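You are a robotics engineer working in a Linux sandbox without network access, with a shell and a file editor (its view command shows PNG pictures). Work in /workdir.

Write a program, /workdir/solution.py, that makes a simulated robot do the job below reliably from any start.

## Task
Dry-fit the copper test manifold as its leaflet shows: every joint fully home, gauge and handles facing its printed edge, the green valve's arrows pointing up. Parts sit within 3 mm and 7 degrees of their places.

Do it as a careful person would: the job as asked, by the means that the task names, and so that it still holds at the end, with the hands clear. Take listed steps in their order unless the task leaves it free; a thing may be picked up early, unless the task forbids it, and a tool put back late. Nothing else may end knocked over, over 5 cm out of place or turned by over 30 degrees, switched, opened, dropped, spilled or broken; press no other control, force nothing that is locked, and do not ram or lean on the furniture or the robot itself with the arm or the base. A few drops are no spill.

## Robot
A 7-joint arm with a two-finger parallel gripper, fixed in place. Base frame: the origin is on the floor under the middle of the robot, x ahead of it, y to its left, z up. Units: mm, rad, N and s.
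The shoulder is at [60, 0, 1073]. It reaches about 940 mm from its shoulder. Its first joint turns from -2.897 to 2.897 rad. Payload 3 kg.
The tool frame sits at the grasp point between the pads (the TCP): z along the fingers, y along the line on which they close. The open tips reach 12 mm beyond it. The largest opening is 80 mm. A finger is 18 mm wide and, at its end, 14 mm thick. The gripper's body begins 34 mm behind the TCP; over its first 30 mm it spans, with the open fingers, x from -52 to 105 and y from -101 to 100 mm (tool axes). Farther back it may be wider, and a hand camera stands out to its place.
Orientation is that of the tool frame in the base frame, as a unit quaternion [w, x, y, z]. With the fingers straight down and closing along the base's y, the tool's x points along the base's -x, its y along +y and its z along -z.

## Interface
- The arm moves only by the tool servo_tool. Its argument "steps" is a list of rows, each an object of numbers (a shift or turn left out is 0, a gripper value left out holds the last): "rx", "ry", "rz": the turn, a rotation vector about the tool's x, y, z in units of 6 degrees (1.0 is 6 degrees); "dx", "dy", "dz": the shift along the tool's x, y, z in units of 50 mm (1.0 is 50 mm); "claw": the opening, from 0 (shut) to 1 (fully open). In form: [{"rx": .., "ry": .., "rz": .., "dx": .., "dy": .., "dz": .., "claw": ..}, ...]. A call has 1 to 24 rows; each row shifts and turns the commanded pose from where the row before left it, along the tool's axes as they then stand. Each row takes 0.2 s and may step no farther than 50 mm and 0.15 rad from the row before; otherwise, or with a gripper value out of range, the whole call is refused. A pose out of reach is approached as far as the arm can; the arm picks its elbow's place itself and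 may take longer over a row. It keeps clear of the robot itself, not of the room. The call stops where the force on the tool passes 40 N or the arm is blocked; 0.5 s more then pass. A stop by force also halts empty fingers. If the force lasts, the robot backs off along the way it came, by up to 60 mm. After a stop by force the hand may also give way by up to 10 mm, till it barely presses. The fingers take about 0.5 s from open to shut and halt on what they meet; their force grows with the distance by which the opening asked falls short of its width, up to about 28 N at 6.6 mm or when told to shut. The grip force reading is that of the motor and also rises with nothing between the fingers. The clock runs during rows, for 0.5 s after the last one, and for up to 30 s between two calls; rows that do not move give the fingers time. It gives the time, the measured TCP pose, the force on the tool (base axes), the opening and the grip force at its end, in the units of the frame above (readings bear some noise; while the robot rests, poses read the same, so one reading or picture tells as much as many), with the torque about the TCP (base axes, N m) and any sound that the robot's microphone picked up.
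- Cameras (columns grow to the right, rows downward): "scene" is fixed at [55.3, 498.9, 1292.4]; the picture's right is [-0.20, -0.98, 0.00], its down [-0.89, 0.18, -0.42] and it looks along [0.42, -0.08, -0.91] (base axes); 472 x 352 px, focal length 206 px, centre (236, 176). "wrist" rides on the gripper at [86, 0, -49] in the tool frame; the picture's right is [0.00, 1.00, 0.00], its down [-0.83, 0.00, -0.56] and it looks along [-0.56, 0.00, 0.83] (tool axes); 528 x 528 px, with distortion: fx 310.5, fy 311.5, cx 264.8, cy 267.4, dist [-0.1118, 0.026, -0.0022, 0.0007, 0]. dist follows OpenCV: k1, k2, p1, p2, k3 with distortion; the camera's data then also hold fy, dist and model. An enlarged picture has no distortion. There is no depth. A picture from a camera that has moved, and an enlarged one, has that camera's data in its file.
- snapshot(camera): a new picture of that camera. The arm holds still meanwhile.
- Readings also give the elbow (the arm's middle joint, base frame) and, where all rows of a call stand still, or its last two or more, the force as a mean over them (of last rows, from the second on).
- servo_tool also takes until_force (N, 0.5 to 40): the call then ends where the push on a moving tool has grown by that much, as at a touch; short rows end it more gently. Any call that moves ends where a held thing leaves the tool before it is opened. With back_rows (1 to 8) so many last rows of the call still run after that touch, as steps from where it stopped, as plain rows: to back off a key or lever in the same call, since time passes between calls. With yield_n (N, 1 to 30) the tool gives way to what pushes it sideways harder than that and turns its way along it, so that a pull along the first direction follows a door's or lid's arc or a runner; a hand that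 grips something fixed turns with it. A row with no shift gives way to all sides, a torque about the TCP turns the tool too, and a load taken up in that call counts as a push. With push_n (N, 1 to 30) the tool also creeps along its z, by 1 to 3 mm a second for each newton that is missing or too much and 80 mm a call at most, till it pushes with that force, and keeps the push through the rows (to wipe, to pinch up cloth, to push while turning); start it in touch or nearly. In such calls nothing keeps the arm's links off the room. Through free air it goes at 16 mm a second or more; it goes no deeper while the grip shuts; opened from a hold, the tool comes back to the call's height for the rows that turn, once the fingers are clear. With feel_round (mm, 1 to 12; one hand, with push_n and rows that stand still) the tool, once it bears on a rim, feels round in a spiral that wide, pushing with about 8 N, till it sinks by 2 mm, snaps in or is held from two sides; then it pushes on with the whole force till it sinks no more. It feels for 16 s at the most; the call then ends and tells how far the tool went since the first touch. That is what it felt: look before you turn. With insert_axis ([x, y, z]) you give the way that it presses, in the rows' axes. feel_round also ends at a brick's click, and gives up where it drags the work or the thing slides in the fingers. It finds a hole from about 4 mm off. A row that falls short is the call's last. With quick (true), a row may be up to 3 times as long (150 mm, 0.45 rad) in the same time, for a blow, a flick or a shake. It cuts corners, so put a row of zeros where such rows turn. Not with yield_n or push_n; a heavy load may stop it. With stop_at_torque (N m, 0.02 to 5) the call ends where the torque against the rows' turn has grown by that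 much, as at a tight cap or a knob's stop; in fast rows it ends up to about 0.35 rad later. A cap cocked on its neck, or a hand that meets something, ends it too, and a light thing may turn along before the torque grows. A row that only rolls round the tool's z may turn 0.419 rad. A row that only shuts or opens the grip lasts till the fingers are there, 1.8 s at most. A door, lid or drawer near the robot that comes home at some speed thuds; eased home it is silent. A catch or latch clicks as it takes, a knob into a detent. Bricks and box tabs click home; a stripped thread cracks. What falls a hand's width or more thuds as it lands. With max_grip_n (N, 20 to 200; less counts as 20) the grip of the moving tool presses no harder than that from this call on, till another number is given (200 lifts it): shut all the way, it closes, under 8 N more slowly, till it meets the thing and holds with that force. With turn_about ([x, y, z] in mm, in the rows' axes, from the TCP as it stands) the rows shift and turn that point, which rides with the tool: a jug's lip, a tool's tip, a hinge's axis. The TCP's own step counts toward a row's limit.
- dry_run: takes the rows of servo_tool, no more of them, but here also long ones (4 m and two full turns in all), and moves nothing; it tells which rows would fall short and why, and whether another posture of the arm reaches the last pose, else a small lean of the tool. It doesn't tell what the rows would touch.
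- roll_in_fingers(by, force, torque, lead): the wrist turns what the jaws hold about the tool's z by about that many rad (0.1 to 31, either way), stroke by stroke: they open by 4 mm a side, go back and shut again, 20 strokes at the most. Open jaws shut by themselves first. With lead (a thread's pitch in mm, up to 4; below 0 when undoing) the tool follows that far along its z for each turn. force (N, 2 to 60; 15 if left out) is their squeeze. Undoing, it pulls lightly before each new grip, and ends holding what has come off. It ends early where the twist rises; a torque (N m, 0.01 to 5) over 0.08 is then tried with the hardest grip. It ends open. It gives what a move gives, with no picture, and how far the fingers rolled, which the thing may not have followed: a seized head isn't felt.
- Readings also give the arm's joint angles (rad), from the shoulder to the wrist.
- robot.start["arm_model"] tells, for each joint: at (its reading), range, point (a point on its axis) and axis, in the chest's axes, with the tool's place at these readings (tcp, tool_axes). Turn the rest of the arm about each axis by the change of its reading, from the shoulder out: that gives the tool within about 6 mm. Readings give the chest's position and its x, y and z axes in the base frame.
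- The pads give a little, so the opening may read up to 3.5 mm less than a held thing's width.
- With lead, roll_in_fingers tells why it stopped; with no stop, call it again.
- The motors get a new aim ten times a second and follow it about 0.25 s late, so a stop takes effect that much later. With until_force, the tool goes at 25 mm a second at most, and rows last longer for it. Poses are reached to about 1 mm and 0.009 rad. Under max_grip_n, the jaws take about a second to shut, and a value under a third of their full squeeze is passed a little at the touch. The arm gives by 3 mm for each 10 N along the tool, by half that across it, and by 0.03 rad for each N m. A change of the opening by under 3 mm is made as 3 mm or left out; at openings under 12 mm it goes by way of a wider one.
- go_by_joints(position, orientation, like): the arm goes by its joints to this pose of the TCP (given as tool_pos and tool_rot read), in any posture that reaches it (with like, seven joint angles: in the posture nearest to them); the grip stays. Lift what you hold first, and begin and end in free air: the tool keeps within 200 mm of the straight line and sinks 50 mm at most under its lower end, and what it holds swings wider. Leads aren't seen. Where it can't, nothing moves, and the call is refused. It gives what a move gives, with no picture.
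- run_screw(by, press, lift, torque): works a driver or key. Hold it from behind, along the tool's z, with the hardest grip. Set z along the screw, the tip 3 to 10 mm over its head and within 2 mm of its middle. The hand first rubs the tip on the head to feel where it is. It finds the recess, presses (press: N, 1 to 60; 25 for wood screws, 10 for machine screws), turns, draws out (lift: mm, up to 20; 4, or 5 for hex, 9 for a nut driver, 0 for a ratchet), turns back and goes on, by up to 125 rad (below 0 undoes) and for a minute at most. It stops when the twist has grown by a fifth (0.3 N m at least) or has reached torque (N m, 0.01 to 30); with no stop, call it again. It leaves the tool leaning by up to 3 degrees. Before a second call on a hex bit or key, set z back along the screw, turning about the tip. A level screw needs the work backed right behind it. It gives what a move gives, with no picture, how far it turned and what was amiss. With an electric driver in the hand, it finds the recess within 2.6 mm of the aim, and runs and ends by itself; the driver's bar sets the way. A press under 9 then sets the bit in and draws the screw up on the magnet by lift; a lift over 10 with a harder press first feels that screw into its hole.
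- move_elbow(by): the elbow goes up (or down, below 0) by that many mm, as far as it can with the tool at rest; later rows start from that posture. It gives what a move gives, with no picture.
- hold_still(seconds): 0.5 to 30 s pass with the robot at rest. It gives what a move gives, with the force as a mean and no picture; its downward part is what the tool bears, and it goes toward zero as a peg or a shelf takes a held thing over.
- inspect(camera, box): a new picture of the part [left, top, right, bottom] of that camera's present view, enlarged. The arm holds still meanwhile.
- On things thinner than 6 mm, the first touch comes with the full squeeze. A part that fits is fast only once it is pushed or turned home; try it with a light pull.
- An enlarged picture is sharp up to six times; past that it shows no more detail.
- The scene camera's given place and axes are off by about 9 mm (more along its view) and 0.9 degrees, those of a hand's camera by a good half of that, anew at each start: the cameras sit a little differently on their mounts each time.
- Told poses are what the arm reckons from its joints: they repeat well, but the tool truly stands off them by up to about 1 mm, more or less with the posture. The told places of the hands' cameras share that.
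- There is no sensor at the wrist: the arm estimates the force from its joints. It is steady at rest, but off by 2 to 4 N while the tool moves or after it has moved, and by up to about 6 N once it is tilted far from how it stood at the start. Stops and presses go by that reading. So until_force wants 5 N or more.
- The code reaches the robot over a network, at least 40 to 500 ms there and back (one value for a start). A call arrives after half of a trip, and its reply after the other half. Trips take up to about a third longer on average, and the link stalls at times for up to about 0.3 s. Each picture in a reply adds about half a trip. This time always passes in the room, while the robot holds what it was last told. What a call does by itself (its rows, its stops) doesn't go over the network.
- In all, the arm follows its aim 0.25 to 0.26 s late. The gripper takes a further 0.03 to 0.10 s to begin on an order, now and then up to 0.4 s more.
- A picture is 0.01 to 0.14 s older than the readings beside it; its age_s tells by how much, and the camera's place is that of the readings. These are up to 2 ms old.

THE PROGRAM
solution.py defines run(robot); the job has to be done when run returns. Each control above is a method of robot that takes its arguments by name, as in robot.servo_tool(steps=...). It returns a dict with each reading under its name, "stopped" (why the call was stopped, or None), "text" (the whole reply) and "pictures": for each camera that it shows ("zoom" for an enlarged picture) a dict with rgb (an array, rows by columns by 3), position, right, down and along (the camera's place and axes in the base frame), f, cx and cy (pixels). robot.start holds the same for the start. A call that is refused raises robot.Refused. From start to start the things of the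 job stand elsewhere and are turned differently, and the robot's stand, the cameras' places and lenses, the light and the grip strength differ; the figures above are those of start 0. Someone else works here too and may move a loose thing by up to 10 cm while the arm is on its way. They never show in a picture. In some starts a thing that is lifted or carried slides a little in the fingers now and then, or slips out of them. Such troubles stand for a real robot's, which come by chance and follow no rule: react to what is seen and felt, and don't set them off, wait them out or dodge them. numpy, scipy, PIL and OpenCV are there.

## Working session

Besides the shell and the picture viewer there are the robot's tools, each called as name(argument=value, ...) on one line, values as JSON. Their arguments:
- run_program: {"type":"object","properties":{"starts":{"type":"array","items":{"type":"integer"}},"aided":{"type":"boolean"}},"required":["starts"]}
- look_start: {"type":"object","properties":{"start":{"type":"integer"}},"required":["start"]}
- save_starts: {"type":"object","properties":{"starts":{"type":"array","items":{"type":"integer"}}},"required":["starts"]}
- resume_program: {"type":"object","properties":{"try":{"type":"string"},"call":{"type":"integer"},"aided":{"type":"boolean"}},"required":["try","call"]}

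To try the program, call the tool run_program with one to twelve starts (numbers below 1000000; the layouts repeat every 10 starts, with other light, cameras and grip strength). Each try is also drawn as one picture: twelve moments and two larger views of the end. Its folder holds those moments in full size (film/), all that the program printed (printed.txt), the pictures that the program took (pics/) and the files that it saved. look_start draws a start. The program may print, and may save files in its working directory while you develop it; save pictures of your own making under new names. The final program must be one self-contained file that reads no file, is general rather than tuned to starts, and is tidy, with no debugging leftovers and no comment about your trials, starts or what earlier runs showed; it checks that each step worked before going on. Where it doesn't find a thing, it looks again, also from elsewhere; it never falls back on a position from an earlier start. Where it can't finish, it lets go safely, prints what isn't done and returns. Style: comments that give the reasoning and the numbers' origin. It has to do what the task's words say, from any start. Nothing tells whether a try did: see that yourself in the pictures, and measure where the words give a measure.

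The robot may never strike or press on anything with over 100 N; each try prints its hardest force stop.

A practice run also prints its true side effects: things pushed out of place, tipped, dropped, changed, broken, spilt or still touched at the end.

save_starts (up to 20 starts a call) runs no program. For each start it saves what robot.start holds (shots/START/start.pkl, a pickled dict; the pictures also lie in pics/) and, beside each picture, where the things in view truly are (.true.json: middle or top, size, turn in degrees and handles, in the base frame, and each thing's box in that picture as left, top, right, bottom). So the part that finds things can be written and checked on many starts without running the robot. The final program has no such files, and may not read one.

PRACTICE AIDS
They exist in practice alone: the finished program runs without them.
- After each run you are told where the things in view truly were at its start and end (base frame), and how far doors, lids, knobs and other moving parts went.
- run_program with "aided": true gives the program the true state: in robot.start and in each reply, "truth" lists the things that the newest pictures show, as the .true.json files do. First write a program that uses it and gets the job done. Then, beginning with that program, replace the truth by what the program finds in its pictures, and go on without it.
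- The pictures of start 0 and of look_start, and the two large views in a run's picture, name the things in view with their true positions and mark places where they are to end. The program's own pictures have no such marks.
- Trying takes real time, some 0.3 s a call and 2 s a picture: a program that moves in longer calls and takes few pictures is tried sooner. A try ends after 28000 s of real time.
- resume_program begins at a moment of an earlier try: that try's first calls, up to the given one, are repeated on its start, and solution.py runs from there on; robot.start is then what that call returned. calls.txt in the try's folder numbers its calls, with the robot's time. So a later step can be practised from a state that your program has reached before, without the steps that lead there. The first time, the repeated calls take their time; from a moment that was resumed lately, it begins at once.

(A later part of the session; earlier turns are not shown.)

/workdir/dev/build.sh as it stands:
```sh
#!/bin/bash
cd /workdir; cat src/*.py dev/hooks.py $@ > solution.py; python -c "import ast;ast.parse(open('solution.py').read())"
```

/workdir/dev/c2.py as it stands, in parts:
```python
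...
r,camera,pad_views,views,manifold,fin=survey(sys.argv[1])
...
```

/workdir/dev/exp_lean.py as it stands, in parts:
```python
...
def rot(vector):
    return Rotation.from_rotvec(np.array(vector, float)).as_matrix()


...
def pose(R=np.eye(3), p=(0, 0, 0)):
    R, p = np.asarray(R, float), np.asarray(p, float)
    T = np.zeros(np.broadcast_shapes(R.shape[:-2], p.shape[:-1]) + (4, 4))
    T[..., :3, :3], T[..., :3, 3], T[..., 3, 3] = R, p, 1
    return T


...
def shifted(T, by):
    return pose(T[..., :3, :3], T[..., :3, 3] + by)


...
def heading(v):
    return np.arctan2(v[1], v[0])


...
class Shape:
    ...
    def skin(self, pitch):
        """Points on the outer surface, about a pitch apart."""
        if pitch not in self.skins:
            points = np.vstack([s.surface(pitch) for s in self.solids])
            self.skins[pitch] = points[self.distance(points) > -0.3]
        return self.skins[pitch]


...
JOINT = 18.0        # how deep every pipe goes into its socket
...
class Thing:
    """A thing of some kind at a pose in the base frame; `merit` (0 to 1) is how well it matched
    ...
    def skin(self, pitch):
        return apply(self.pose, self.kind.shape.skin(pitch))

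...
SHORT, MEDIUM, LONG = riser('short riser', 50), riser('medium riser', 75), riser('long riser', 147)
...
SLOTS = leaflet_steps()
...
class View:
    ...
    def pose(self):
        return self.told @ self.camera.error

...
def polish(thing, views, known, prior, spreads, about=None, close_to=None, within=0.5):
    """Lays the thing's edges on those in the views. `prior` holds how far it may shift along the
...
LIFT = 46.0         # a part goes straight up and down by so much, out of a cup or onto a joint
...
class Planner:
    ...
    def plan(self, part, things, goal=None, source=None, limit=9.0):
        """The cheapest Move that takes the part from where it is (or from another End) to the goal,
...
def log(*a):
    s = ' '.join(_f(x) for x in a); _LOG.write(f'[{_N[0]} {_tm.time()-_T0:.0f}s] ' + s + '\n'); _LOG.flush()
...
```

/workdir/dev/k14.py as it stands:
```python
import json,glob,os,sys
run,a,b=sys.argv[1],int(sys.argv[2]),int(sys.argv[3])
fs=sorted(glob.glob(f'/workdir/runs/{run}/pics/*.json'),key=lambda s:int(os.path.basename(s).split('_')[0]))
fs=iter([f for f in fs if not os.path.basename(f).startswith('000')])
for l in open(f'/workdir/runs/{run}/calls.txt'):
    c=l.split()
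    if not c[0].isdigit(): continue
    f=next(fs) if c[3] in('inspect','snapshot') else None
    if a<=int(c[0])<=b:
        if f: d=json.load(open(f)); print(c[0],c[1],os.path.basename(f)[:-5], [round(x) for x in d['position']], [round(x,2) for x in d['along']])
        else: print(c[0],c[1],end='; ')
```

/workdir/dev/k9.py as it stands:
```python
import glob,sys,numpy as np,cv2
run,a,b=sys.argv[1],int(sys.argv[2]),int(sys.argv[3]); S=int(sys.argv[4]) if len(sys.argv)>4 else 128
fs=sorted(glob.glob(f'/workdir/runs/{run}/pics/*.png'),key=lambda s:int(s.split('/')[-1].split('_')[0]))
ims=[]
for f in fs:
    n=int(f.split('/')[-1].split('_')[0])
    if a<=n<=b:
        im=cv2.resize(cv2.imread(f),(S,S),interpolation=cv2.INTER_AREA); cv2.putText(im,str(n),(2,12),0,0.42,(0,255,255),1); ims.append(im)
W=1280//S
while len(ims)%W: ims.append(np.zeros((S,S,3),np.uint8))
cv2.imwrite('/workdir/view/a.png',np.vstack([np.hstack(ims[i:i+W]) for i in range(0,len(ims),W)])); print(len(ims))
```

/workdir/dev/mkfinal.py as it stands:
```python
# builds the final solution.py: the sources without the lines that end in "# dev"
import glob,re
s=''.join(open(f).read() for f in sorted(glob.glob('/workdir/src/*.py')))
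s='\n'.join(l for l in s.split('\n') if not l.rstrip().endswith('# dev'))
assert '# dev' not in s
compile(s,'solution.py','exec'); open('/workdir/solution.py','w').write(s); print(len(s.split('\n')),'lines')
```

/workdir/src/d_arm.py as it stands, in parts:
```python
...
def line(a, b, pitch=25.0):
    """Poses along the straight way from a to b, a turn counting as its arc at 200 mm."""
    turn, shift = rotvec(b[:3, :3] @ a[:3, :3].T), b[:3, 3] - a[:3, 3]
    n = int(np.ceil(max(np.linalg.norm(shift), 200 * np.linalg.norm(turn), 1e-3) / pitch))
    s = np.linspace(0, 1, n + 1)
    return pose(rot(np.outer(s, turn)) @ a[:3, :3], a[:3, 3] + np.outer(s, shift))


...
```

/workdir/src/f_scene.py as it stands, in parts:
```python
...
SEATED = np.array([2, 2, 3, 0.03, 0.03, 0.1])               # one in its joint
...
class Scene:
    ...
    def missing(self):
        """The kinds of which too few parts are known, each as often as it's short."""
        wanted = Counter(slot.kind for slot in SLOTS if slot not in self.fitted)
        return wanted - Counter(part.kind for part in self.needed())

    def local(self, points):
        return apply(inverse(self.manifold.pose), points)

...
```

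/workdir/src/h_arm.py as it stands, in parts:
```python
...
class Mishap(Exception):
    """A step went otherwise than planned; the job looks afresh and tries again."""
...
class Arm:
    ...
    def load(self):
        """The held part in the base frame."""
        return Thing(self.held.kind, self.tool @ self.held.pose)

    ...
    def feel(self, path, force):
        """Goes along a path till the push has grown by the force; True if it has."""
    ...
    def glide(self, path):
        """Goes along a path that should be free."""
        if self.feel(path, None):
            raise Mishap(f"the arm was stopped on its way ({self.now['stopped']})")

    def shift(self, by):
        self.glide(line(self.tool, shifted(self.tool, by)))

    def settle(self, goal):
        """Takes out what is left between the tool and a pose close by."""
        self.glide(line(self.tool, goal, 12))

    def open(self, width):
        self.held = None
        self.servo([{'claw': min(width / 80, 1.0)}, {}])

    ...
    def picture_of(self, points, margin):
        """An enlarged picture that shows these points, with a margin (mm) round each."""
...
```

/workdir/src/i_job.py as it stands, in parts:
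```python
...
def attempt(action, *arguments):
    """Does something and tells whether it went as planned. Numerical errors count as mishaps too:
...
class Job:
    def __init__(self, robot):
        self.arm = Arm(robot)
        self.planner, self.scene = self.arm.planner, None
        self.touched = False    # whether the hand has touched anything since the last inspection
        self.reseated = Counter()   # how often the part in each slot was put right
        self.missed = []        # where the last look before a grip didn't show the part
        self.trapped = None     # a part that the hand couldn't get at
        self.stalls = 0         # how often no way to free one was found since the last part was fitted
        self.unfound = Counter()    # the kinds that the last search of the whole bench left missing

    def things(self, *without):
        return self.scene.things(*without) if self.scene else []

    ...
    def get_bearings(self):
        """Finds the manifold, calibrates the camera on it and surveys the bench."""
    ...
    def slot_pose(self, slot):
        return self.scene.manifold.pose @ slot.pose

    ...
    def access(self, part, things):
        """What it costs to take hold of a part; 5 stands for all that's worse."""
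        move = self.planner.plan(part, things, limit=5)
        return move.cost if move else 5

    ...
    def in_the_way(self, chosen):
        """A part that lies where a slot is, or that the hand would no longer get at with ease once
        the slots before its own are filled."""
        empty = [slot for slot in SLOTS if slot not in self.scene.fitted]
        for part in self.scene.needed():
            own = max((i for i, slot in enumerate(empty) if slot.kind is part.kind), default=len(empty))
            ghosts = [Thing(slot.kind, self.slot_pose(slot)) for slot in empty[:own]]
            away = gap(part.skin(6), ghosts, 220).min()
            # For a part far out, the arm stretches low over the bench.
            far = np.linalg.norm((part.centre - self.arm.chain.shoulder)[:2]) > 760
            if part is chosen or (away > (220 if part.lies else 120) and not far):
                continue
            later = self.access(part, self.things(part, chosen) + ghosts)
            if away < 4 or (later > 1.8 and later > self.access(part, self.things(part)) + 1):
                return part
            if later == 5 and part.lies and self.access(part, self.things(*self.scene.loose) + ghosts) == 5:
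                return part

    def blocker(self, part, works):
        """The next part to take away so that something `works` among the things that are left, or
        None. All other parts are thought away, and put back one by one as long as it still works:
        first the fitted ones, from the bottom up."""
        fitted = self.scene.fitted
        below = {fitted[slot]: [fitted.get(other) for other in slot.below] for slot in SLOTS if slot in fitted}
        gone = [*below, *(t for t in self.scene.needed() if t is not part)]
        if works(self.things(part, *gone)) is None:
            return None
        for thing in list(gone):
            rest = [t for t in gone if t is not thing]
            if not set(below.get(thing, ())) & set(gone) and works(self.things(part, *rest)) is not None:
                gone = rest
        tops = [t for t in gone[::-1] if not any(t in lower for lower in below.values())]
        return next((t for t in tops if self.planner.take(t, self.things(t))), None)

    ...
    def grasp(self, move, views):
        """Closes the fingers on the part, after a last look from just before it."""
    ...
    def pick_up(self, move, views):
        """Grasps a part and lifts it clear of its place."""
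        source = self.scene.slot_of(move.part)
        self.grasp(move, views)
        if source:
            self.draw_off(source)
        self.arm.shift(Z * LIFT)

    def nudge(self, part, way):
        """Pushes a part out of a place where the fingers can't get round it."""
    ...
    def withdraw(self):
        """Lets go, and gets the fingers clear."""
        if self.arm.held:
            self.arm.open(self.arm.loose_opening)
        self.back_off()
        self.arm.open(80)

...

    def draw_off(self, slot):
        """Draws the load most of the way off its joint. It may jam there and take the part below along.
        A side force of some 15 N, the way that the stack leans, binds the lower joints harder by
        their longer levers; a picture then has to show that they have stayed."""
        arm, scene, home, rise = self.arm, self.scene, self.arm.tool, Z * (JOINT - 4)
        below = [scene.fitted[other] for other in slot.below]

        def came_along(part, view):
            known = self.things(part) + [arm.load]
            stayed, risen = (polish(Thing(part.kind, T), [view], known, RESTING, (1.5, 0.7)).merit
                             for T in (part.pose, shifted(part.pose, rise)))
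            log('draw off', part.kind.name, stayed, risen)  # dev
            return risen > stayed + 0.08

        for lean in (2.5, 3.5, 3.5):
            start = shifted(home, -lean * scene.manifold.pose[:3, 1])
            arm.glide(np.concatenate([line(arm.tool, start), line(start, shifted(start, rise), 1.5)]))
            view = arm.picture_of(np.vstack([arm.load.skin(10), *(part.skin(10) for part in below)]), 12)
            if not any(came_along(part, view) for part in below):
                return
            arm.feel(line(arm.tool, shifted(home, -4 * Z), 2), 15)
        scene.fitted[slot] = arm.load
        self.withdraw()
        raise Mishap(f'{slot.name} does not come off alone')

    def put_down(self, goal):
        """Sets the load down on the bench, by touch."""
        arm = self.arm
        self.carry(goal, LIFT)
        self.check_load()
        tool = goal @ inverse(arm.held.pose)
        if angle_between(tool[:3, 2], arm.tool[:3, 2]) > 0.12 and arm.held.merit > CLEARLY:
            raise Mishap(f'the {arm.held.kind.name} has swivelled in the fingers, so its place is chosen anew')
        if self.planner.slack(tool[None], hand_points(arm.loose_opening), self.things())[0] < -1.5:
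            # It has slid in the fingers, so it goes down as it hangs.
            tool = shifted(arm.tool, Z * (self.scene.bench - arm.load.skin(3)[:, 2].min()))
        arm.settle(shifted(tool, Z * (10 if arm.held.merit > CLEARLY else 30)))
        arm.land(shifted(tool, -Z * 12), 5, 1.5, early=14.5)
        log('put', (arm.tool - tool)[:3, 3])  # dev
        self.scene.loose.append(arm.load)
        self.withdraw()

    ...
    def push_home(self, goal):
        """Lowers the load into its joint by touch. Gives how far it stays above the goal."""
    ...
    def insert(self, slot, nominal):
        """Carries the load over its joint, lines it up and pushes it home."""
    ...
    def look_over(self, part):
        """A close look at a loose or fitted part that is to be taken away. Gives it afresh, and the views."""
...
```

```bash
cd /workdir && python - <<'EOF'
p='src/i_job.py'; s=open(p).read()
def rep(old,new):
    global s
    assert s.count(old)==1,old
    s=s.replace(old,new)
a=s.index('    def draw_off(self, slot):'); b=s.index('    def put_down(self, goal):')
s=s[:a]+'''    def draw_off(self, slot, leans=(2.5, 3.5, 3.5)):
        """Lifts the load off its joint. It may jam there and take the part below along. A side force
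        of some 15 N, the way that the stack leans, binds the lower joints harder by their longer levers.
        Pictures have to show that they have stayed: just before they would come off, and from well above."""
        arm, scene, home, seat = self.arm, self.scene, self.arm.tool, self.arm.load.pose
        below = [scene.fitted[other] for other in slot.below]

        def came_along(part, view):
            known, rise = self.things(part) + [arm.load], (arm.tool - home)[:3, 3] * Z
            stayed, risen = (polish(Thing(part.kind, T), [view], known, SEATED, (2.5, 1.5, 0.7)).merit
                             for T in (part.pose, shifted(part.pose, rise)))
            log('draw off', part.kind.name, rise, stayed, risen, arm.now['force'])  # dev
            return risen > max(stayed + 0.08, 0.4)

        def alone():
            view = arm.picture_of(np.vstack([arm.load.skin(10), *(part.skin(10) for part in below)]), 12)
            return not any(came_along(part, view) for part in below)

        for lean in leans:
            start = shifted(home, -lean * scene.manifold.pose[:3, 1])
            arm.glide(np.concatenate([line(arm.tool, start), line(start, shifted(start, Z * (JOINT - 4)), 1.5)]))
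            if alone():
                arm.shift(Z * LIFT)
                if alone():
                    return
                arm.settle(shifted(home, Z * (JOINT + 4)))
                self.push_home(seat)
            arm.feel(line(arm.tool, shifted(home, -4 * Z), 2), 15)
        scene.fitted[slot] = arm.load
        self.jams[slot.columns[0]] += 1
        self.withdraw()
        raise Mishap(f'{slot.name} does not come off alone')

'''+s[b:]
rep('''        if source:
            self.draw_off(source)
        self.arm.shift(Z * LIFT)
''','''        if source:
            self.draw_off(source)
        else:
            self.arm.shift(Z * LIFT)
''')
rep('''        self.missed = [] ''','''        self.jams = Counter()   # for each socket, how often its stack would not come apart
        self.missed = [] ''')
rep('''            if later == 5 and part.lies and self.access''','''            log('  way', part.kind.name, self.scene.local(part.centre), part.pose[:3, 2], part.merit, away, later, self.access(part, self.things(part)))  # dev
            if later == 5 and self.access''')
rep('''        first the fitted ones, from the bottom up."""
        fitted = self.scene.fitted
        below = {fitted[slot]: [fitted.get(other) for other in slot.below] for slot in SLOTS if slot in fitted}
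''','''        first the fitted ones, from the bottom up, beginning with the stacks that have jammed."""
        fitted, slots = self.scene.fitted, sorted(SLOTS, key=lambda slot: -self.jams[slot.columns[0]])
        below = {fitted[slot]: [fitted.get(other) for other in slot.below] for slot in slots if slot in fitted}
''')
open(p,'w').write(s)
EOF
cat > dev/exp7.py <<'EOF'
def run(robot):
    job=Job(robot); arm=job.arm; job.get_bearings(); sc=job.scene
    def dump(): print([(t.kind.name[:7], sc.local(t.centre).round().tolist(), round(float(t.pose[2,2]),2), round(float(t.merit),2)) for t in sc.loose if t.kind is SHORT or abs(sc.local(t.centre)[1])<60], dict((k.name,v) for k,v in sc.missing().items()))
    dump()
    hard=abs(sc.manifold.pose[0,3]-660)<15
    todo=[SLOTS[0],SLOTS[1]] if hard else [SLOTS[2],SLOTS[7],SLOTS[11]]
    if not hard: job.in_the_way=lambda c:None
    for slot in todo:
        for k in range(8):
            if slot in sc.sound: break
            attempt(job.step,slot)
            if hard: dump()
    if hard: return
    slot=SLOTS[11]
    _log=print
    for lean in (2.5,0,-2,-4,5,2.5):
        try:
            part,views=job.look_over(sc.fitted[slot]); move=job.planner.plan(part,job.things(part))
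            job.grasp(move,views)
            print('LEAN',lean,arm.now['t'])
            job.draw_off(slot,(lean,))
            print('  came off alone'); job.insert(slot,pose(rot(Z*heading(move.source[:3,0])),job.slot_pose(slot)[:3,3]))
        except Mishap as e:
            print('  ',e)
            if slot not in sc.fitted: break
EOF
bash dev/build.sh dev/exp7.py
```

```text
(no output)
```

run_program(starts=[8457,8454], aided=true)

```text
start 8457: the program ran to its end; ended at 427 s after 170 calls; force stops 0; side effects: none; picture: runs/075_start8457/film.png
truly, at the start (base frame, mm): short copper riser middle [536.0, 628.0, 755.0], turned -76.0 degrees; blue ball cock middle [567.0, 28.0, 760.0], turned 8.0 degrees; short copper riser middle [435.0, 545.0, 755.0], turned 12.0 degrees; manifold gauge middle [506.0, -66.0, 788.0], turned 91.0 degrees; medium copper riser middle [695.0, 480.0, 785.0], turned -90.0 degrees; wheel valve middle [745.0, 55.0, 757.0], turned 13.0 degrees; hose tail middle [545.0, 426.0, 755.0], turned 143.0 degrees; medium copper riser middle [695.0, 535.0, 785.0], turned -90.0 degrees; check valve middle [721.0, 154.0, 759.0], turned -31.0 degrees; short copper riser middle [676.0, 324.0, 774.0], turned 37.0 degrees; return bend middle [447.0, 308.0, 763.0], turned 167.0 degrees; long copper riser middle [695.0, 590.0, 821.0], turned -90.0 degrees; short copper riser middle [628.0, 314.0, 774.0], turned 178.0 degrees; blue ball cock middle [428.0, 144.0, 760.0], turned 72.0 degrees; short copper riser middle [749.0, 547.0, 755.0], turned 165.0 degrees; air silencer middle [513.0, -152.0, 773.0], turned 112.0 degrees
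truly, at the end (base frame, mm): blue ball cock middle [567.0, 28.0, 760.0], turned 8.0 degrees; manifold gauge middle [506.0, -66.0, 788.0], turned 91.0 degrees; medium copper riser middle [520.0, 209.0, 767.0], turned -54.0 degrees; wheel valve middle [745.0, 55.0, 757.0], turned 13.0 degrees; hose tail middle [545.0, 426.0, 755.0], turned 143.0 degrees; medium copper riser middle [519.0, 359.0, 767.0], turned 125.0 degrees; check valve middle [721.0, 154.0, 759.0], turned -31.0 degrees; return bend middle [447.0, 308.0, 763.0], turned 167.0 degrees; long copper riser middle [520.0, 120.0, 803.0], turned 18.0 degrees; short copper riser middle [660.0, 70.0, 797.0], turned -165.0 degrees; blue ball cock middle [428.0, 144.0, 760.0], turned 72.0 degrees; air silencer middle [513.0, -152.0, 773.0], turned 112.0 degrees; fittings board middle [624.0, -107.0, 747.0], turned -86.0 degrees; manifold leaflet middle [922.0, 122.0, 863.0], turned -97.0 degrees; pipe board middle [600.0, 535.0, 747.0], turned -90.0 degrees
[('medium ', [-260.0, 35.0, 55.0], 1.0, 0.79), ('long ri', [-370.0, 35.0, 92.0], 1.0, 0.93), ('short r', [-327.0, 89.0, 25.0], 1.0, 0.85), ('medium ', [-315.0, 35.0, 56.0], 1.0, 0.81), ('short r', [-408.0, -124.0, 25.0], 1.0, 0.68), ('short r', [-325.0, -225.0, 25.0], -1.0, 0.75), ('short r', [-94.0, -31.0, 45.0], 1.0, 0.72), ('short r', [-104.0, 16.0, 44.0], 1.0, 0.75)] {}
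[('long ri', [-370.0, 35.0, 92.0], 1.0, 0.93), ('medium ', [-315.0, 35.0, 56.0], 1.0, 0.81), ('short r', [-408.0, -124.0, 25.0], 1.0, 0.68), ('short r', [-325.0, -225.0, 25.0], -1.0, 0.75), ('short r', [-94.0, -31.0, 45.0], 1.0, 0.72), ('short r', [-104.0, 16.0, 44.0], 1.0, 0.75), ('short r', [-328.0, 90.0, 25.0], 1.0, 0.84)] {}
[('long ri', [-370.0, 35.0, 92.0], 1.0, 0.93), ('short r', [-408.0, -124.0, 25.0], 1.0, 0.68), ('short r', [-325.0, -225.0, 25.0], -1.0, 0.75), ('short r', [-94.0, -31.0, 45.0], 1.0, 0.72), ('short r', [-104.0, 16.0, 44.0], 1.0, 0.75), ('short r', [-327.0, 89.0, 25.0], -1.0, 0.89)] {}
[('short r', [-408.0, -124.0, 25.0], 1.0, 0.68), ('short r', [-325.0, -225.0, 25.0], -1.0, 0.75), ('short r', [-94.0, -31.0, 45.0], 1.0, 0.72), ('short r', [-104.0, 16.0, 44.0], 1.0, 0.75), ('short r', [-327.0, 89.0, 25.0], 1.0, 0.85)] {}
[('short r', [-408.0, -124.0, 25.0], 1.0, 0.68), ('short r', [-325.0, -225.0, 25.0], -1.0, 0.75), ('short r', [-94.0, -31.0, 45.0], 1.0, 0.72), ('short r', [-104.0, 16.0, 44.0], 1.0, 0.75)] {}
[('short r', [-408.0, -124.0, 25.0], 1.0, 0.68), ('short r', [-325.0, -225.0, 25.0], -1.0, 0.75), ('short r', [-94.0, -31.0, 45.0], 1.0, 0.72), ('short r', [-104.0, 16.0, 44.0], 1.0, 0.75)] {}
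[('short r', [-408.0, -124.0, 25.0], 1.0, 0.68), ('short r', [-325.0, -225.0, 25.0], -1.0, 0.75), ('short r', [-104.0, 16.0, 44.0], 1.0, 0.75)] {}
[('short r', [-408.0, -124.0, 25.0], 1.0, 0.68), ('short r', [-325.0, -225.0, 25.0], -1.0, 0.75), ('short r', [-104.0, 16.0, 44.0], 1.0, 0.75)] {}

start 8454: the program ran to its end; ended at 544 s after 297 calls; force stops 0; side effects: none; picture: runs/075_start8454/film.png
truly, at the start (base frame, mm): short copper riser middle [302.0, 476.0, 755.0], turned -7.0 degrees; blue ball cock middle [558.0, 29.0, 760.0], turned -57.0 degrees; manifold gauge middle [510.0, 99.0, 788.0], turned 86.0 degrees; medium copper riser middle [244.0, 718.0, 785.0], turned -38.0 degrees; wheel valve middle [670.0, 144.0, 748.0], turned -107.0 degrees; hose tail middle [279.0, 698.0, 755.0], turned 115.0 degrees; medium copper riser middle [201.0, 752.0, 785.0], turned -38.0 degrees; check valve middle [339.0, 335.0, 759.0], turned 99.0 degrees; return bend middle [194.0, 494.0, 763.0], turned 107.0 degrees; long copper riser middle [157.0, 785.0, 821.0], turned -38.0 degrees; short copper riser middle [288.0, 546.0, 774.0], turned 147.0 degrees; blue ball cock middle [391.0, 189.0, 760.0], turned 37.0 degrees; air silencer middle [583.0, 456.0, 755.0], turned 118.0 degrees; manifold leaflet middle [451.0, 744.0, 863.0], turned -50.0 degrees; pipe board middle [143.0, 677.0, 747.0], turned -38.0 degrees
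truly, at the end (base frame, mm): short copper riser middle [302.0, 476.0, 755.0], turned -7.0 degrees; blue ball cock middle [558.0, 29.0, 760.0], turned -57.0 degrees; short copper riser middle [1.0, 724.0, 755.0], turned -132.0 degrees; manifold gauge middle [510.0, 99.0, 788.0], turned 86.0 degrees; medium copper riser middle [328.0, 533.0, 810.0], turned 27.0 degrees; wheel valve middle [311.0, 516.0, 856.0], turned 134.0 degrees; hose tail middle [327.0, 531.0, 892.0], turned -136.0 degrees; medium copper riser middle [201.0, 752.0, 785.0], turned -38.0 degrees; check valve middle [339.0, 335.0, 759.0], turned 99.0 degrees; short copper riser middle [-8.0, 518.0, 755.0], turned -148.0 degrees; return bend middle [194.0, 494.0, 763.0], turned 107.0 degrees; long copper riser middle [157.0, 785.0, 821.0], turned -38.0 degrees; blue ball cock middle [391.0, 189.0, 760.0], turned 37.0 degrees; short copper riser middle [-35.0, 595.0, 755.0], turned -100.0 degrees; air silencer middle [583.0, 456.0, 755.0], turned 118.0 degrees; manifold leaflet middle [451.0, 744.0, 863.0], turned -50.0 degrees
[('wheel v', [442.0, -36.0, 18.0], 0.0, 0.65), ('short r', [-53.0, -60.0, 25.0], 1.0, 0.7), ('long ri', [-374.0, 56.0, 91.0], 1.0, 0.81), ('short r', [-375.0, -214.0, 25.0], 1.0, 0.64), ('short r', [-302.0, -249.0, 26.0], 1.0, 0.69), ('short r', [-441.0, -97.0, 25.0], 1.0, 0.63), ('short r', [-113.0, -20.0, 45.0], -1.0, 0.62)] {}
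LEAN 2.5 311.3
  came off alone
LEAN 0 365.7
  came off alone
LEAN -2 402.8
  came off alone
LEAN -4 454.5
  came off alone
LEAN 5 492.6
  came off alone
LEAN 2.5 525.8
  came off alone
```

```bash
cd /workdir; grep -n " way " runs/075_start8457/log.txt | cut -c1-170 | head -30; grep -n "draw off\|MISHAP" runs/075_start8454/log.txt | cut -c1-150
```

```text
31:[44 169s]   way long riser [-370.22   35.35   92.04] [-0.  0.  1.] 0.93 204.48 0.33 0.33
32:[44 169s]   way short riser [-327.11   89.44   25.05] [-0.01  0.    1.  ] 0.85 155.14 5 5
72:[143 324s]   way return bend [ -87.91 -212.76   32.75] [0.01 0.   1.  ] 0.82 106.40 0.12 0.12
64:[154 240s] draw off wheel valve [-0.  -0.  13.4] 0.82 0.35 (0.00 0.70 -1.80)
65:[156 241s] draw off wheel valve [-0.  -0.  59.8] 0.78 0.30 (-2.10 -0.80 -1.50)
80:[181 272s] draw off wheel valve [-0.   0.  13.7] 0.53 0.39 (-1.50 -0.60 -0.20)
81:[183 273s] draw off wheel valve [-0.  -0.  59.1] 0.53 0.33 (-2.30 0.60 -2.80)
94:[206 292s] draw off wheel valve [ 0.   0.  13.6] 0.54 0.31 (1.70 -1.70 -0.80)
95:[208 293s] draw off wheel valve [ 0.   0.  59.5] 0.59 0.24 (0.20 -1.70 0.20)
109:[232 322s] draw off wheel valve [ 0.   0.  13.5] 0.43 0.30 (0.40 -2.10 -1.90)
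110:[234 324s] draw off wheel valve [ 0.   0.  60.1] 0.78 0.33 (1.40 -1.10 -1.20)
124:[259 345s] draw off wheel valve [-0.  -0.  13.3] 0.64 0.47 (1.50 0.30 -1.50)
125:[261 346s] draw off wheel valve [-0.  -0.  60.5] 0.72 0.55 (0.10 -1.00 -1.20)
138:[284 367s] draw off wheel valve [-0.  -0.  13.3] 0.78 0.43 (1.40 0.60 -1.30)
139:[286 369s] draw off wheel valve [-0.  -0.  59.3] 0.81 0.30 (0.70 -1.70 -0.90)
```

```bash
cd /workdir && python - <<'EOF'
p='src/i_job.py'; s=open(p).read()
def rep(old,new):
    global s
    assert s.count(old)==1,old
    s=s.replace(old,new)
rep("def draw_off(self, slot, leans=(2.5, 3.5, 3.5)):","def draw_off(self, slot):")
rep("for lean in leans:","for lean in (2.5, 3.5, 3.5):")
rep('''            if later == 5 and self.access(part, self.things(*self.scene.loose) + ghosts) == 5:
                return part
''','''            # One that is awkward already will be worse, if it lies down or stands right by a stack.
            if later == 5 and (part.lies or away < 60):
                if self.access(part, self.things(*self.scene.loose) + ghosts) == 5:
                    return part
''')
open(p,'w').write(s)
EOF
python dev/mkfinal.py && python dev/lint.py; cp solution.py dev/bak/final_076.py; rm -rf dev/bak/src_076; cp -r src dev/bak/src_076; diff dev/bak/final_074.py solution.py; python -c "import ast;ast.parse(open('solution.py').read())"
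```

```text
2816 lines
long lines []
unused def run
[]
2070a2071
>         self.jams = Counter()   # for each socket, how often its stack would not come apart
2304,2305c2305,2308
<             if later == 5 and part.lies and self.access(part, self.things(*self.scene.loose) + ghosts) == 5:
<                 return part
---
>             # One that is awkward already will be worse, if it lies down or stands right by a stack.
>             if later == 5 and (part.lies or away < 60):
>                 if self.access(part, self.things(*self.scene.loose) + ghosts) == 5:
>                     return part
2310,2312c2313,2315
<         first the fitted ones, from the bottom up."""
<         fitted = self.scene.fitted
<         below = {fitted[slot]: [fitted.get(other) for other in slot.below] for slot in SLOTS if slot in fitted}
---
>         first the fitted ones, from the bottom up, beginning with the stacks that have jammed."""
>         fitted, slots = self.scene.fitted, sorted(SLOTS, key=lambda slot: -self.jams[slot.columns[0]])
>         below = {fitted[slot]: [fitted.get(other) for other in slot.below] for slot in slots if slot in fitted}
2395c2398,2399
<         self.arm.shift(Z * LIFT)
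---
>         else:
>             self.arm.shift(Z * LIFT)
2440,2443c2444,2447
<         """Draws the load most of the way off its joint. It may jam there and take the part below along.
<         A side force of some 15 N, the way that the stack leans, binds the lower joints harder by
<         their longer levers; a picture then has to show that they have stayed."""
<         arm, scene, home, rise = self.arm, self.scene, self.arm.tool, Z * (JOINT - 4)
---
>         """Lifts the load off its joint. It may jam there and take the part below along. A side force
>         of some 15 N, the way that the stack leans, binds the lower joints harder by their longer levers.
>         Pictures have to show that they have stayed: just before they would come off, and from well above."""
>         arm, scene, home, seat = self.arm, self.scene, self.arm.tool, self.arm.load.pose
2447,2448c2451,2452
<             known = self.things(part) + [arm.load]
<             stayed, risen = (polish(Thing(part.kind, T), [view], known, RESTING, (1.5, 0.7)).merit
---
>             known, rise = self.things(part) + [arm.load], (arm.tool - home)[:3, 3] * Z
>             stayed, risen = (polish(Thing(part.kind, T), [view], known, SEATED, (2.5, 1.5, 0.7)).merit
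2450c2454,2458
<             return risen > stayed + 0.08
---
>             return risen > max(stayed + 0.08, 0.4)
> 
>         def alone():
>             view = arm.picture_of(np.vstack([arm.load.skin(10), *(part.skin(10) for part in below)]), 12)
>             return not any(came_along(part, view) for part in below)
2454,2457c2462,2468
<             arm.glide(np.concatenate([line(arm.tool, start), line(start, shifted(start, rise), 1.5)]))
<             view = arm.picture_of(np.vstack([arm.load.skin(10), *(part.skin(10) for part in below)]), 12)
<             if not any(came_along(part, view) for part in below):
<                 return
---
>             arm.glide(np.concatenate([line(arm.tool, start), line(start, shifted(start, Z * (JOINT - 4)), 1.5)]))
>             if alone():
>                 arm.shift(Z * LIFT)
>                 if alone():
>                     return
>                 arm.settle(shifted(home, Z * (JOINT + 4)))
>                 self.push_home(seat)
2459a2471
>         self.jams[slot.columns[0]] += 1
```

run_program(starts=[8560,8561,8562,8563,8564])

```text
start 8560: the program ran to its end; ended at 1076 s after 602 calls; force stops 0; side effects: none; picture: runs/076_start8560/film.png
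truly, at the start (base frame, mm): short copper riser middle [125.0, 733.0, 755.0], turned -75.0 degrees; blue ball cock middle [598.0, -49.0, 760.0], turned -141.0 degrees; short copper riser middle [140.0, 356.0, 755.0], turned 77.0 degrees; manifold gauge middle [782.0, 121.0, 770.0], turned 87.0 degrees; medium copper riser middle [293.0, 619.0, 785.0], turned -45.0 degrees; wheel valve middle [433.0, 175.0, 757.0], turned -76.0 degrees; hose tail middle [210.0, 758.0, 755.0], turned -104.0 degrees; medium copper riser middle [254.0, 658.0, 785.0], turned -45.0 degrees; check valve middle [541.0, 443.0, 759.0], turned -122.0 degrees; short copper riser middle [217.0, 445.0, 755.0], turned -137.0 degrees; return bend middle [233.0, 332.0, 763.0], turned 113.0 degrees; long copper riser middle [215.0, 697.0, 821.0], turned -45.0 degrees; short copper riser middle [136.0, 425.0, 755.0], turned -162.0 degrees; blue ball cock middle [313.0, 229.0, 760.0], turned -171.0 degrees; short copper riser middle [157.0, 601.0, 773.0], turned 0.0 degrees; air silencer middle [535.0, 234.0, 741.0], turned 6.0 degrees
truly, at the end (base frame, mm): short copper riser middle [345.0, 516.0, 871.0], turned -10.0 degrees; blue ball cock middle [340.0, 510.0, 834.0], turned -45.0 degrees; short copper riser middle [452.0, 410.0, 894.0], turned 123.0 degrees; manifold gauge middle [345.0, 516.0, 918.0], turned -46.0 degrees; wheel valve middle [382.0, 445.0, 856.0], turned -44.0 degrees; hose tail middle [397.0, 461.0, 892.0], turned 45.0 degrees; medium copper riser middle [452.0, 410.0, 809.0], turned -106.0 degrees; check valve middle [452.0, 410.0, 858.0], turned -149.0 degrees; short copper riser middle [346.0, 516.0, 797.0], turned -151.0 degrees; return bend middle [479.0, 384.0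, 934.0], turned 135.0 degrees; long copper riser middle [505.0, 357.0, 845.0], turned -77.0 degrees; short copper riser middle [558.0, 304.0, 871.0], turned -92.0 degrees; blue ball cock middle [552.0, 298.0, 834.0], turned -45.0 degrees; short copper riser middle [558.0, 304.0, 797.0], turned 73.0 degrees; air silencer middle [557.0, 303.0, 903.0], turned -1.0 degrees; manifold leaflet middle [574.0, 672.0, 863.0], turned -57.0 degrees
The manifold is dry-fitted and checked.

start 8561: the program ran to its end; ended at 1112 s after 593 calls; force stops 0; side effects: none; picture: runs/076_start8561/film.png
truly, at the start (base frame, mm): short copper riser middle [66.0, 592.0, 738.0], turned -135.0 degrees; blue ball cock middle [267.0, 544.0, 779.0], turned 162.0 degrees; manifold gauge middle [473.0, 483.0, 770.0], turned 178.0 degrees; medium copper riser middle [152.0, 760.0, 785.0], turned -45.0 degrees; wheel valve middle [344.0, 342.0, 757.0], turned 163.0 degrees; medium copper riser middle [113.0, 799.0, 785.0], turned -45.0 degrees; check valve middle [649.0, 296.0, 777.0], turned 132.0 degrees; return bend middle [-56.0, 817.0, 763.0], turned 81.0 degrees; long copper riser middle [74.0, 838.0, 821.0], turned -45.0 degrees; blue ball cock middle [539.0, 137.0, 742.0], turned 39.0 degrees; air silencer middle [535.0, 497.0, 755.0], turned 31.0 degrees; fittings board middle [528.0, 287.0, 747.0], turned -48.0 degrees
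truly, at the end (base frame, mm): short copper riser middle [311.0, 552.0, 894.0], turned 84.0 degrees; blue ball cock middle [199.0, 651.0, 834.0], turned -45.0 degrees; short copper riser middle [205.0, 657.0, 871.0], turned 91.0 degrees; manifold gauge middle [205.0, 657.0, 918.0], turned -45.0 degrees; medium copper riser middle [258.0, 604.0, 810.0], turned -120.0 degrees; wheel valve middle [241.0, 586.0, 856.0], turned -44.0 degrees; hose tail middle [256.0, 602.0, 892.0], turned -57.0 degrees; medium copper riser middle [311.0, 552.0, 809.0], turned 34.0 degrees; check valve middle [311.0, 552.0, 858.0], turned -173.0 degrees; return bend middle [338.0, 525.0, 934.0], turned 135.0 degrees; long copper riser middle [364.0, 498.0, 845.0], turned -10.0 degrees; blue ball cock middle [410.0, 439.0, 834.0], turned -47.0 degrees; air silencer middle [416.0, 445.0, 903.0], turned 71.0 degrees; fittings board middle [528.0, 287.0, 747.0], turned -48.0 degrees; manifold leaflet middle [422.0, 800.0, 863.0], turned -31.0 degrees
The manifold is dry-fitted and checked.

start 8562: the program ran to its end; ended at 1026 s after 578 calls; force stops 0; side effects: none; picture: runs/076_start8562/film.png
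truly, at the start (base frame, mm): short copper riser middle [392.0, 9.0, 755.0], turned -14.0 degrees; blue ball cock middle [632.0, -172.0, 760.0], turned 94.0 degrees; short copper riser middle [686.0, 300.0, 755.0], turned -128.0 degrees; manifold gauge middle [420.0, -317.0, 788.0], turned -22.0 degrees; medium copper riser middle [606.0, 325.0, 785.0], turned -90.0 degrees; wheel valve middle [383.0, -408.0, 757.0], turned -88.0 degrees; hose tail middle [588.0, 20.0, 774.0], turned -98.0 degrees; medium copper riser middle [606.0, 380.0, 785.0], turned -90.0 degrees; check valve middle [381.0, -203.0, 759.0], turned -118.0 degrees; short copper riser middle [573.0, 473.0, 755.0], turned -72.0 degrees; return bend middle [455.0, 132.0, 763.0], turned -106.0 degrees; long copper riser middle [607.0, 435.0, 821.0], turned -90.0 degrees; short copper riser middle [640.0, 263.0, 755.0], turned -31.0 degrees; blue ball cock middle [692.0, -332.0, 760.0], turned 57.0 degrees; short copper riser middle [520.0, 403.0, 773.0], turned 77.0 degrees; air silencer middle [539.0, -257.0, 773.0], turned 93.0 degrees
truly, at the end (base frame, mm): blue ball cock middle [551.0, 170.0, 834.0], turned -90.0 degrees; short copper riser middle [559.0, 170.0, 871.0], turned -150.0 degrees; manifold gauge middle [559.0, 169.0, 918.0], turned -90.0 degrees; medium copper riser middle [560.0, 95.0, 810.0], turned 172.0 degrees; wheel valve middle [535.0, 94.0, 856.0], turned -89.0 degrees; hose tail middle [557.0, 95.0, 892.0], turned -66.0 degrees; medium copper riser middle [560.0, 20.0, 809.0], turned -132.0 degrees; check valve middle [560.0, 20.0, 858.0], turned -52.0 degrees; short copper riser middle [560.0, 20.0, 894.0], turned 112.0 degrees; return bend middle [560.0, -18.0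, 934.0], turned -90.0 degrees; long copper riser middle [560.0, -55.0, 845.0], turned -161.0 degrees; short copper riser middle [560.0, 170.0, 797.0], turned 97.0 degrees; blue ball cock middle [551.0, -130.0, 834.0], turned -90.0 degrees; short copper riser middle [559.0, -129.0, 871.0], turned 38.0 degrees; air silencer middle [559.0, -129.0, 903.0], turned -150.0 degrees; fittings board middle [489.0, -306.0, 747.0], turned -93.0 degrees
The manifold is dry-fitted and checked.

start 8563: the program ran to its end; ended at 1143 s after 610 calls; force stops 0; side effects: none; picture: runs/076_start8563/film.png
truly, at the start (base frame, mm): short copper riser middle [667.0, 527.0, 755.0], turned 35.0 degrees; blue ball cock middle [464.0, 106.0, 760.0], turned 128.0 degrees; short copper riser middle [516.0, 585.0, 755.0], turned -134.0 degrees; manifold gauge middle [677.0, -32.0, 770.0], turned 105.0 degrees; medium copper riser middle [646.0, 422.0, 785.0], turned -79.0 degrees; wheel valve middle [637.0, -114.0, 765.0], turned -62.0 degrees; hose tail middle [428.0, 573.0, 740.0], turned 17.0 degrees; medium copper riser middle [636.0, 476.0, 785.0], turned -79.0 degrees; check valve middle [608.0, -256.0, 759.0], turned -3.0 degrees; short copper riser middle [381.0, 298.0, 755.0], turned 74.0 degrees; return bend middle [559.0, 140.0, 774.0], turned 70.0 degrees; long copper riser middle [626.0, 531.0, 821.0], turned -79.0 degrees; short copper riser middle [680.0, 284.0, 755.0], turned -157.0 degrees; blue ball cock middle [732.0, -247.0, 760.0], turned 17.0 degrees; short copper riser middle [680.0, 582.0, 755.0], turned -34.0 degrees; air silencer middle [650.0, 117.0, 774.0], turned 85.0 degrees
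truly, at the end (base frame, mm): short copper riser middle [609.0, 20.0, 871.0], turned 48.0 degrees; blue ball cock middle [601.0, 320.0, 834.0], turned -90.0 degrees; short copper riser middle [610.0, 20.0, 797.0], turned 126.0 degrees; manifold gauge middle [609.0, 320.0, 918.0], turned -90.0 degrees; medium copper riser middle [609.0, 245.0, 810.0], turned -26.0 degrees; wheel valve middle [585.0, 245.0, 856.0], turned -89.0 degrees; hose tail middle [607.0, 245.0, 892.0], turned -61.0 degrees; medium copper riser middle [610.0, 170.0, 809.0], turned 93.0 degrees; check valve middle [610.0, 170.0, 858.0], turned -139.0 degrees; short copper riser middle [609.0, 320.0, 871.0], turned 73.0 degrees; return bend middle [610.0, 133.0, 934.0], turned 90.0 degrees; long copper riser middle [610.0, 95.0, 845.0], turned -155.0 degrees; short copper riser middle [610.0, 320.0, 797.0], turned -163.0 degrees; blue ball cock middle [601.0, 20.0, 834.0], turned -90.0 degrees; short copper riser middle [610.0, 170.0, 894.0], turned -116.0 degrees; air silencer middle [609.0, 20.0, 903.0], turned 74.0 degrees
The manifold is dry-fitted and checked.

start 8564: the program ran to its end; ended at 1393 s after 739 calls; force stops 0; side effects: mf gauge on the floor; picture: runs/076_start8564/film.png
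truly, at the start (base frame, mm): short copper riser middle [302.0, 476.0, 755.0], turned -7.0 degrees; blue ball cock middle [558.0, 29.0, 760.0], turned -57.0 degrees; manifold gauge middle [510.0, 99.0, 788.0], turned 86.0 degrees; wheel valve middle [670.0, 144.0, 748.0], turned -107.0 degrees; check valve middle [339.0, 335.0, 759.0], turned 99.0 degrees; return bend middle [194.0, 494.0, 763.0], turned 107.0 degrees; long copper riser middle [157.0, 785.0, 821.0], turned -38.0 degrees; short copper riser middle [288.0, 546.0, 774.0], turned 147.0 degrees; blue ball cock middle [391.0, 189.0, 760.0], turned 37.0 degrees; air silencer middle [583.0, 456.0, 755.0], turned 118.0 degrees; fittings board middle [568.0, 222.0, 747.0], turned -41.0 degrees
truly, at the end (base frame, mm): short copper riser middle [276.0, 587.0, 797.0], turned 28.0 degrees; blue ball cock middle [481.0, 368.0, 834.0], turned 136.0 degrees; short copper riser middle [488.0, 375.0, 797.0], turned -121.0 degrees; manifold gauge middle [413.0, 264.0, 21.0], turned -175.0 degrees; medium copper riser middle [328.0, 533.0, 810.0], turned -128.0 degrees; wheel valve middle [311.0, 516.0, 856.0], turned 134.0 degrees; hose tail middle [327.0, 532.0, 892.0], turned 110.0 degrees; check valve middle [382.0, 481.0, 858.0], turned -138.0 degrees; short copper riser middle [274.0, 588.0, 871.0], turned -176.0 degrees; return bend middle [205.0, 459.0, 763.0], turned 45.0 degrees; long copper riser middle [435.0, 428.0, 845.0], turned -44.0 degrees; short copper riser middle [382.0, 481.0, 894.0], turned -132.0 degrees; blue ball cock middle [268.0, 581.0, 834.0], turned -46.0 degrees; short copper riser middle [487.0, 374.0, 871.0], turned 49.0 degrees; air silencer middle [487.0, 374.0, 903.0],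 turned 178.0 degrees; spring housing middle [955.0, -92.0, 794.0], turned -45.0 degrees
Set back: the short riser slipped out of the fingers.
Set back: the ball cock slipped out of the fingers.
Set back: the gauge is not where it was seen.
Stopped, since no gauge can be found.
Not done: the gauge over socket 1, the return bend over socket 3 and 4.
```

```bash
cd /workdir; python dev/k14.py 076_start8564 1 739 | grep -o '[0-9]* [0-9.]* [0-9]*_[a-z]* .*' | awk '{printf "%s@%d:%s ", $1,$2,$3}' | sed 's/_zoom//g; s/_wrist/w/g'; python dev/k9.py 076_start8564 55 700 106
```

```text
3@2:003 5@3:005 7@6:008w 9@10:010w 11@13:013w 13@19:016w 15@23:018w 18@30:022w 20@32:024w 22@37:027w 24@41:029w 26@44:032w 28@49:034w 30@53:037w 32@55:039w 35@62:043w 37@67:046w 39@69:048w 41@75:051w 43@78:053w 45@111:056 47@115:058 49@119:061 58@130:071 60@132:073 68@145:083 70@150:086 72@155:088 74@159:091 76@169:094 83@179:102 90@193:110 92@196:112 94@203:115 104@218:126w 106@223:128w 110@230:133w 112@234:135w 116@245:140 118@249:142 120@251:144 131@270:156 133@271:159 143@292:170 145@297:172 147@304:175 152@312:180 155@320:183 165@334:194 167@335:196 175@346:205 177@350:207 179@355:209 181@358:211 186@370:217 195@384:227 197@385:229 207@400:239 209@404:242 211@409:244 213@413:246 215@418:248 224@432:258 226@434:260 234@445:268 236@449:270 238@454:273 240@458:275 242@464:277 252@482:288 254@484:290 264@503:301 266@507:303 270@516:307 273@523:310 275@528:312 283@539:321w 285@543:323w 288@551:326w 290@556:328w 292@564:331 294@567:333 296@572:335 308@596:348 315@609:355 317@613:357 319@619:359 330@638:371 332@640:373 341@652:382 343@656:384 347@666:389 349@670:391 352@680:394 362@702:405 369@715:412 371@720:414 373@723:416 382@737:426 384@739:428 393@751:437 395@755:439 397@759:441 399@764:443 401@768:445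 410@782:455 412@783:457 421@796:466 423@801:468 425@807:470 427@812:472 429@815:474 436@826:482 438@827:484 448@843:494 450@847:496 452@852:498 454@857:500 456@859:502 466@877:513 468@878:515 477@890:524 481@895:528 485@903:532 487@906:534 493@919:541 503@933:551 505@934:553 514@946:562 516@950:564 518@953:566 520@957:568 524@973:573 533@990:582 540@999:589 542@1004:591 544@1007:593 554@1024:604 561@1035:611 563@1040:613 565@1043:615 575@1059:625 577@1060:627 586@1072:636 588@1076:639 590@1079:641 592@1082:643 596@1089:647 606@1103:657 608@1104:659 617@1118:668 619@1122:670 621@1125:672 623@1129:674 625@1132:676w 627@1136:679w 630@1145:682w 632@1150:684w 636@1161:688 638@1164:690 640@1166:692w 642@1171:694w 645@1179:697w 647@1183:699w 649@1188:701w 653@1193:705w 657@1201:710w 659@1205:712w 661@1210:714w 663@1215:716w 665@1218:718w 667@1222:720w 669@1228:722w 671@1232:724w 673@1236:726w 675@1239:728w 677@1246:730w 679@1249:732w 681@1253:734w 683@1256:736w 688@1270:742w 690@1275:744w 692@1278:746w 694@1280:748w 696@1284:750w 698@1290:752w 700@1292:754w 702@1297:756w 704@1304:758w 706@1307:760w 708@1312:762w 711@1320:765w 713@1329:767w 715@1333:770w 717@1337:772w 720@1343:775w 722@1349:777w 724@1352:779w 727@1361:782w 729@1365:784w 731@1371:786w 733@1375:788w 736@1382:791w 738@1385:793w 144
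```

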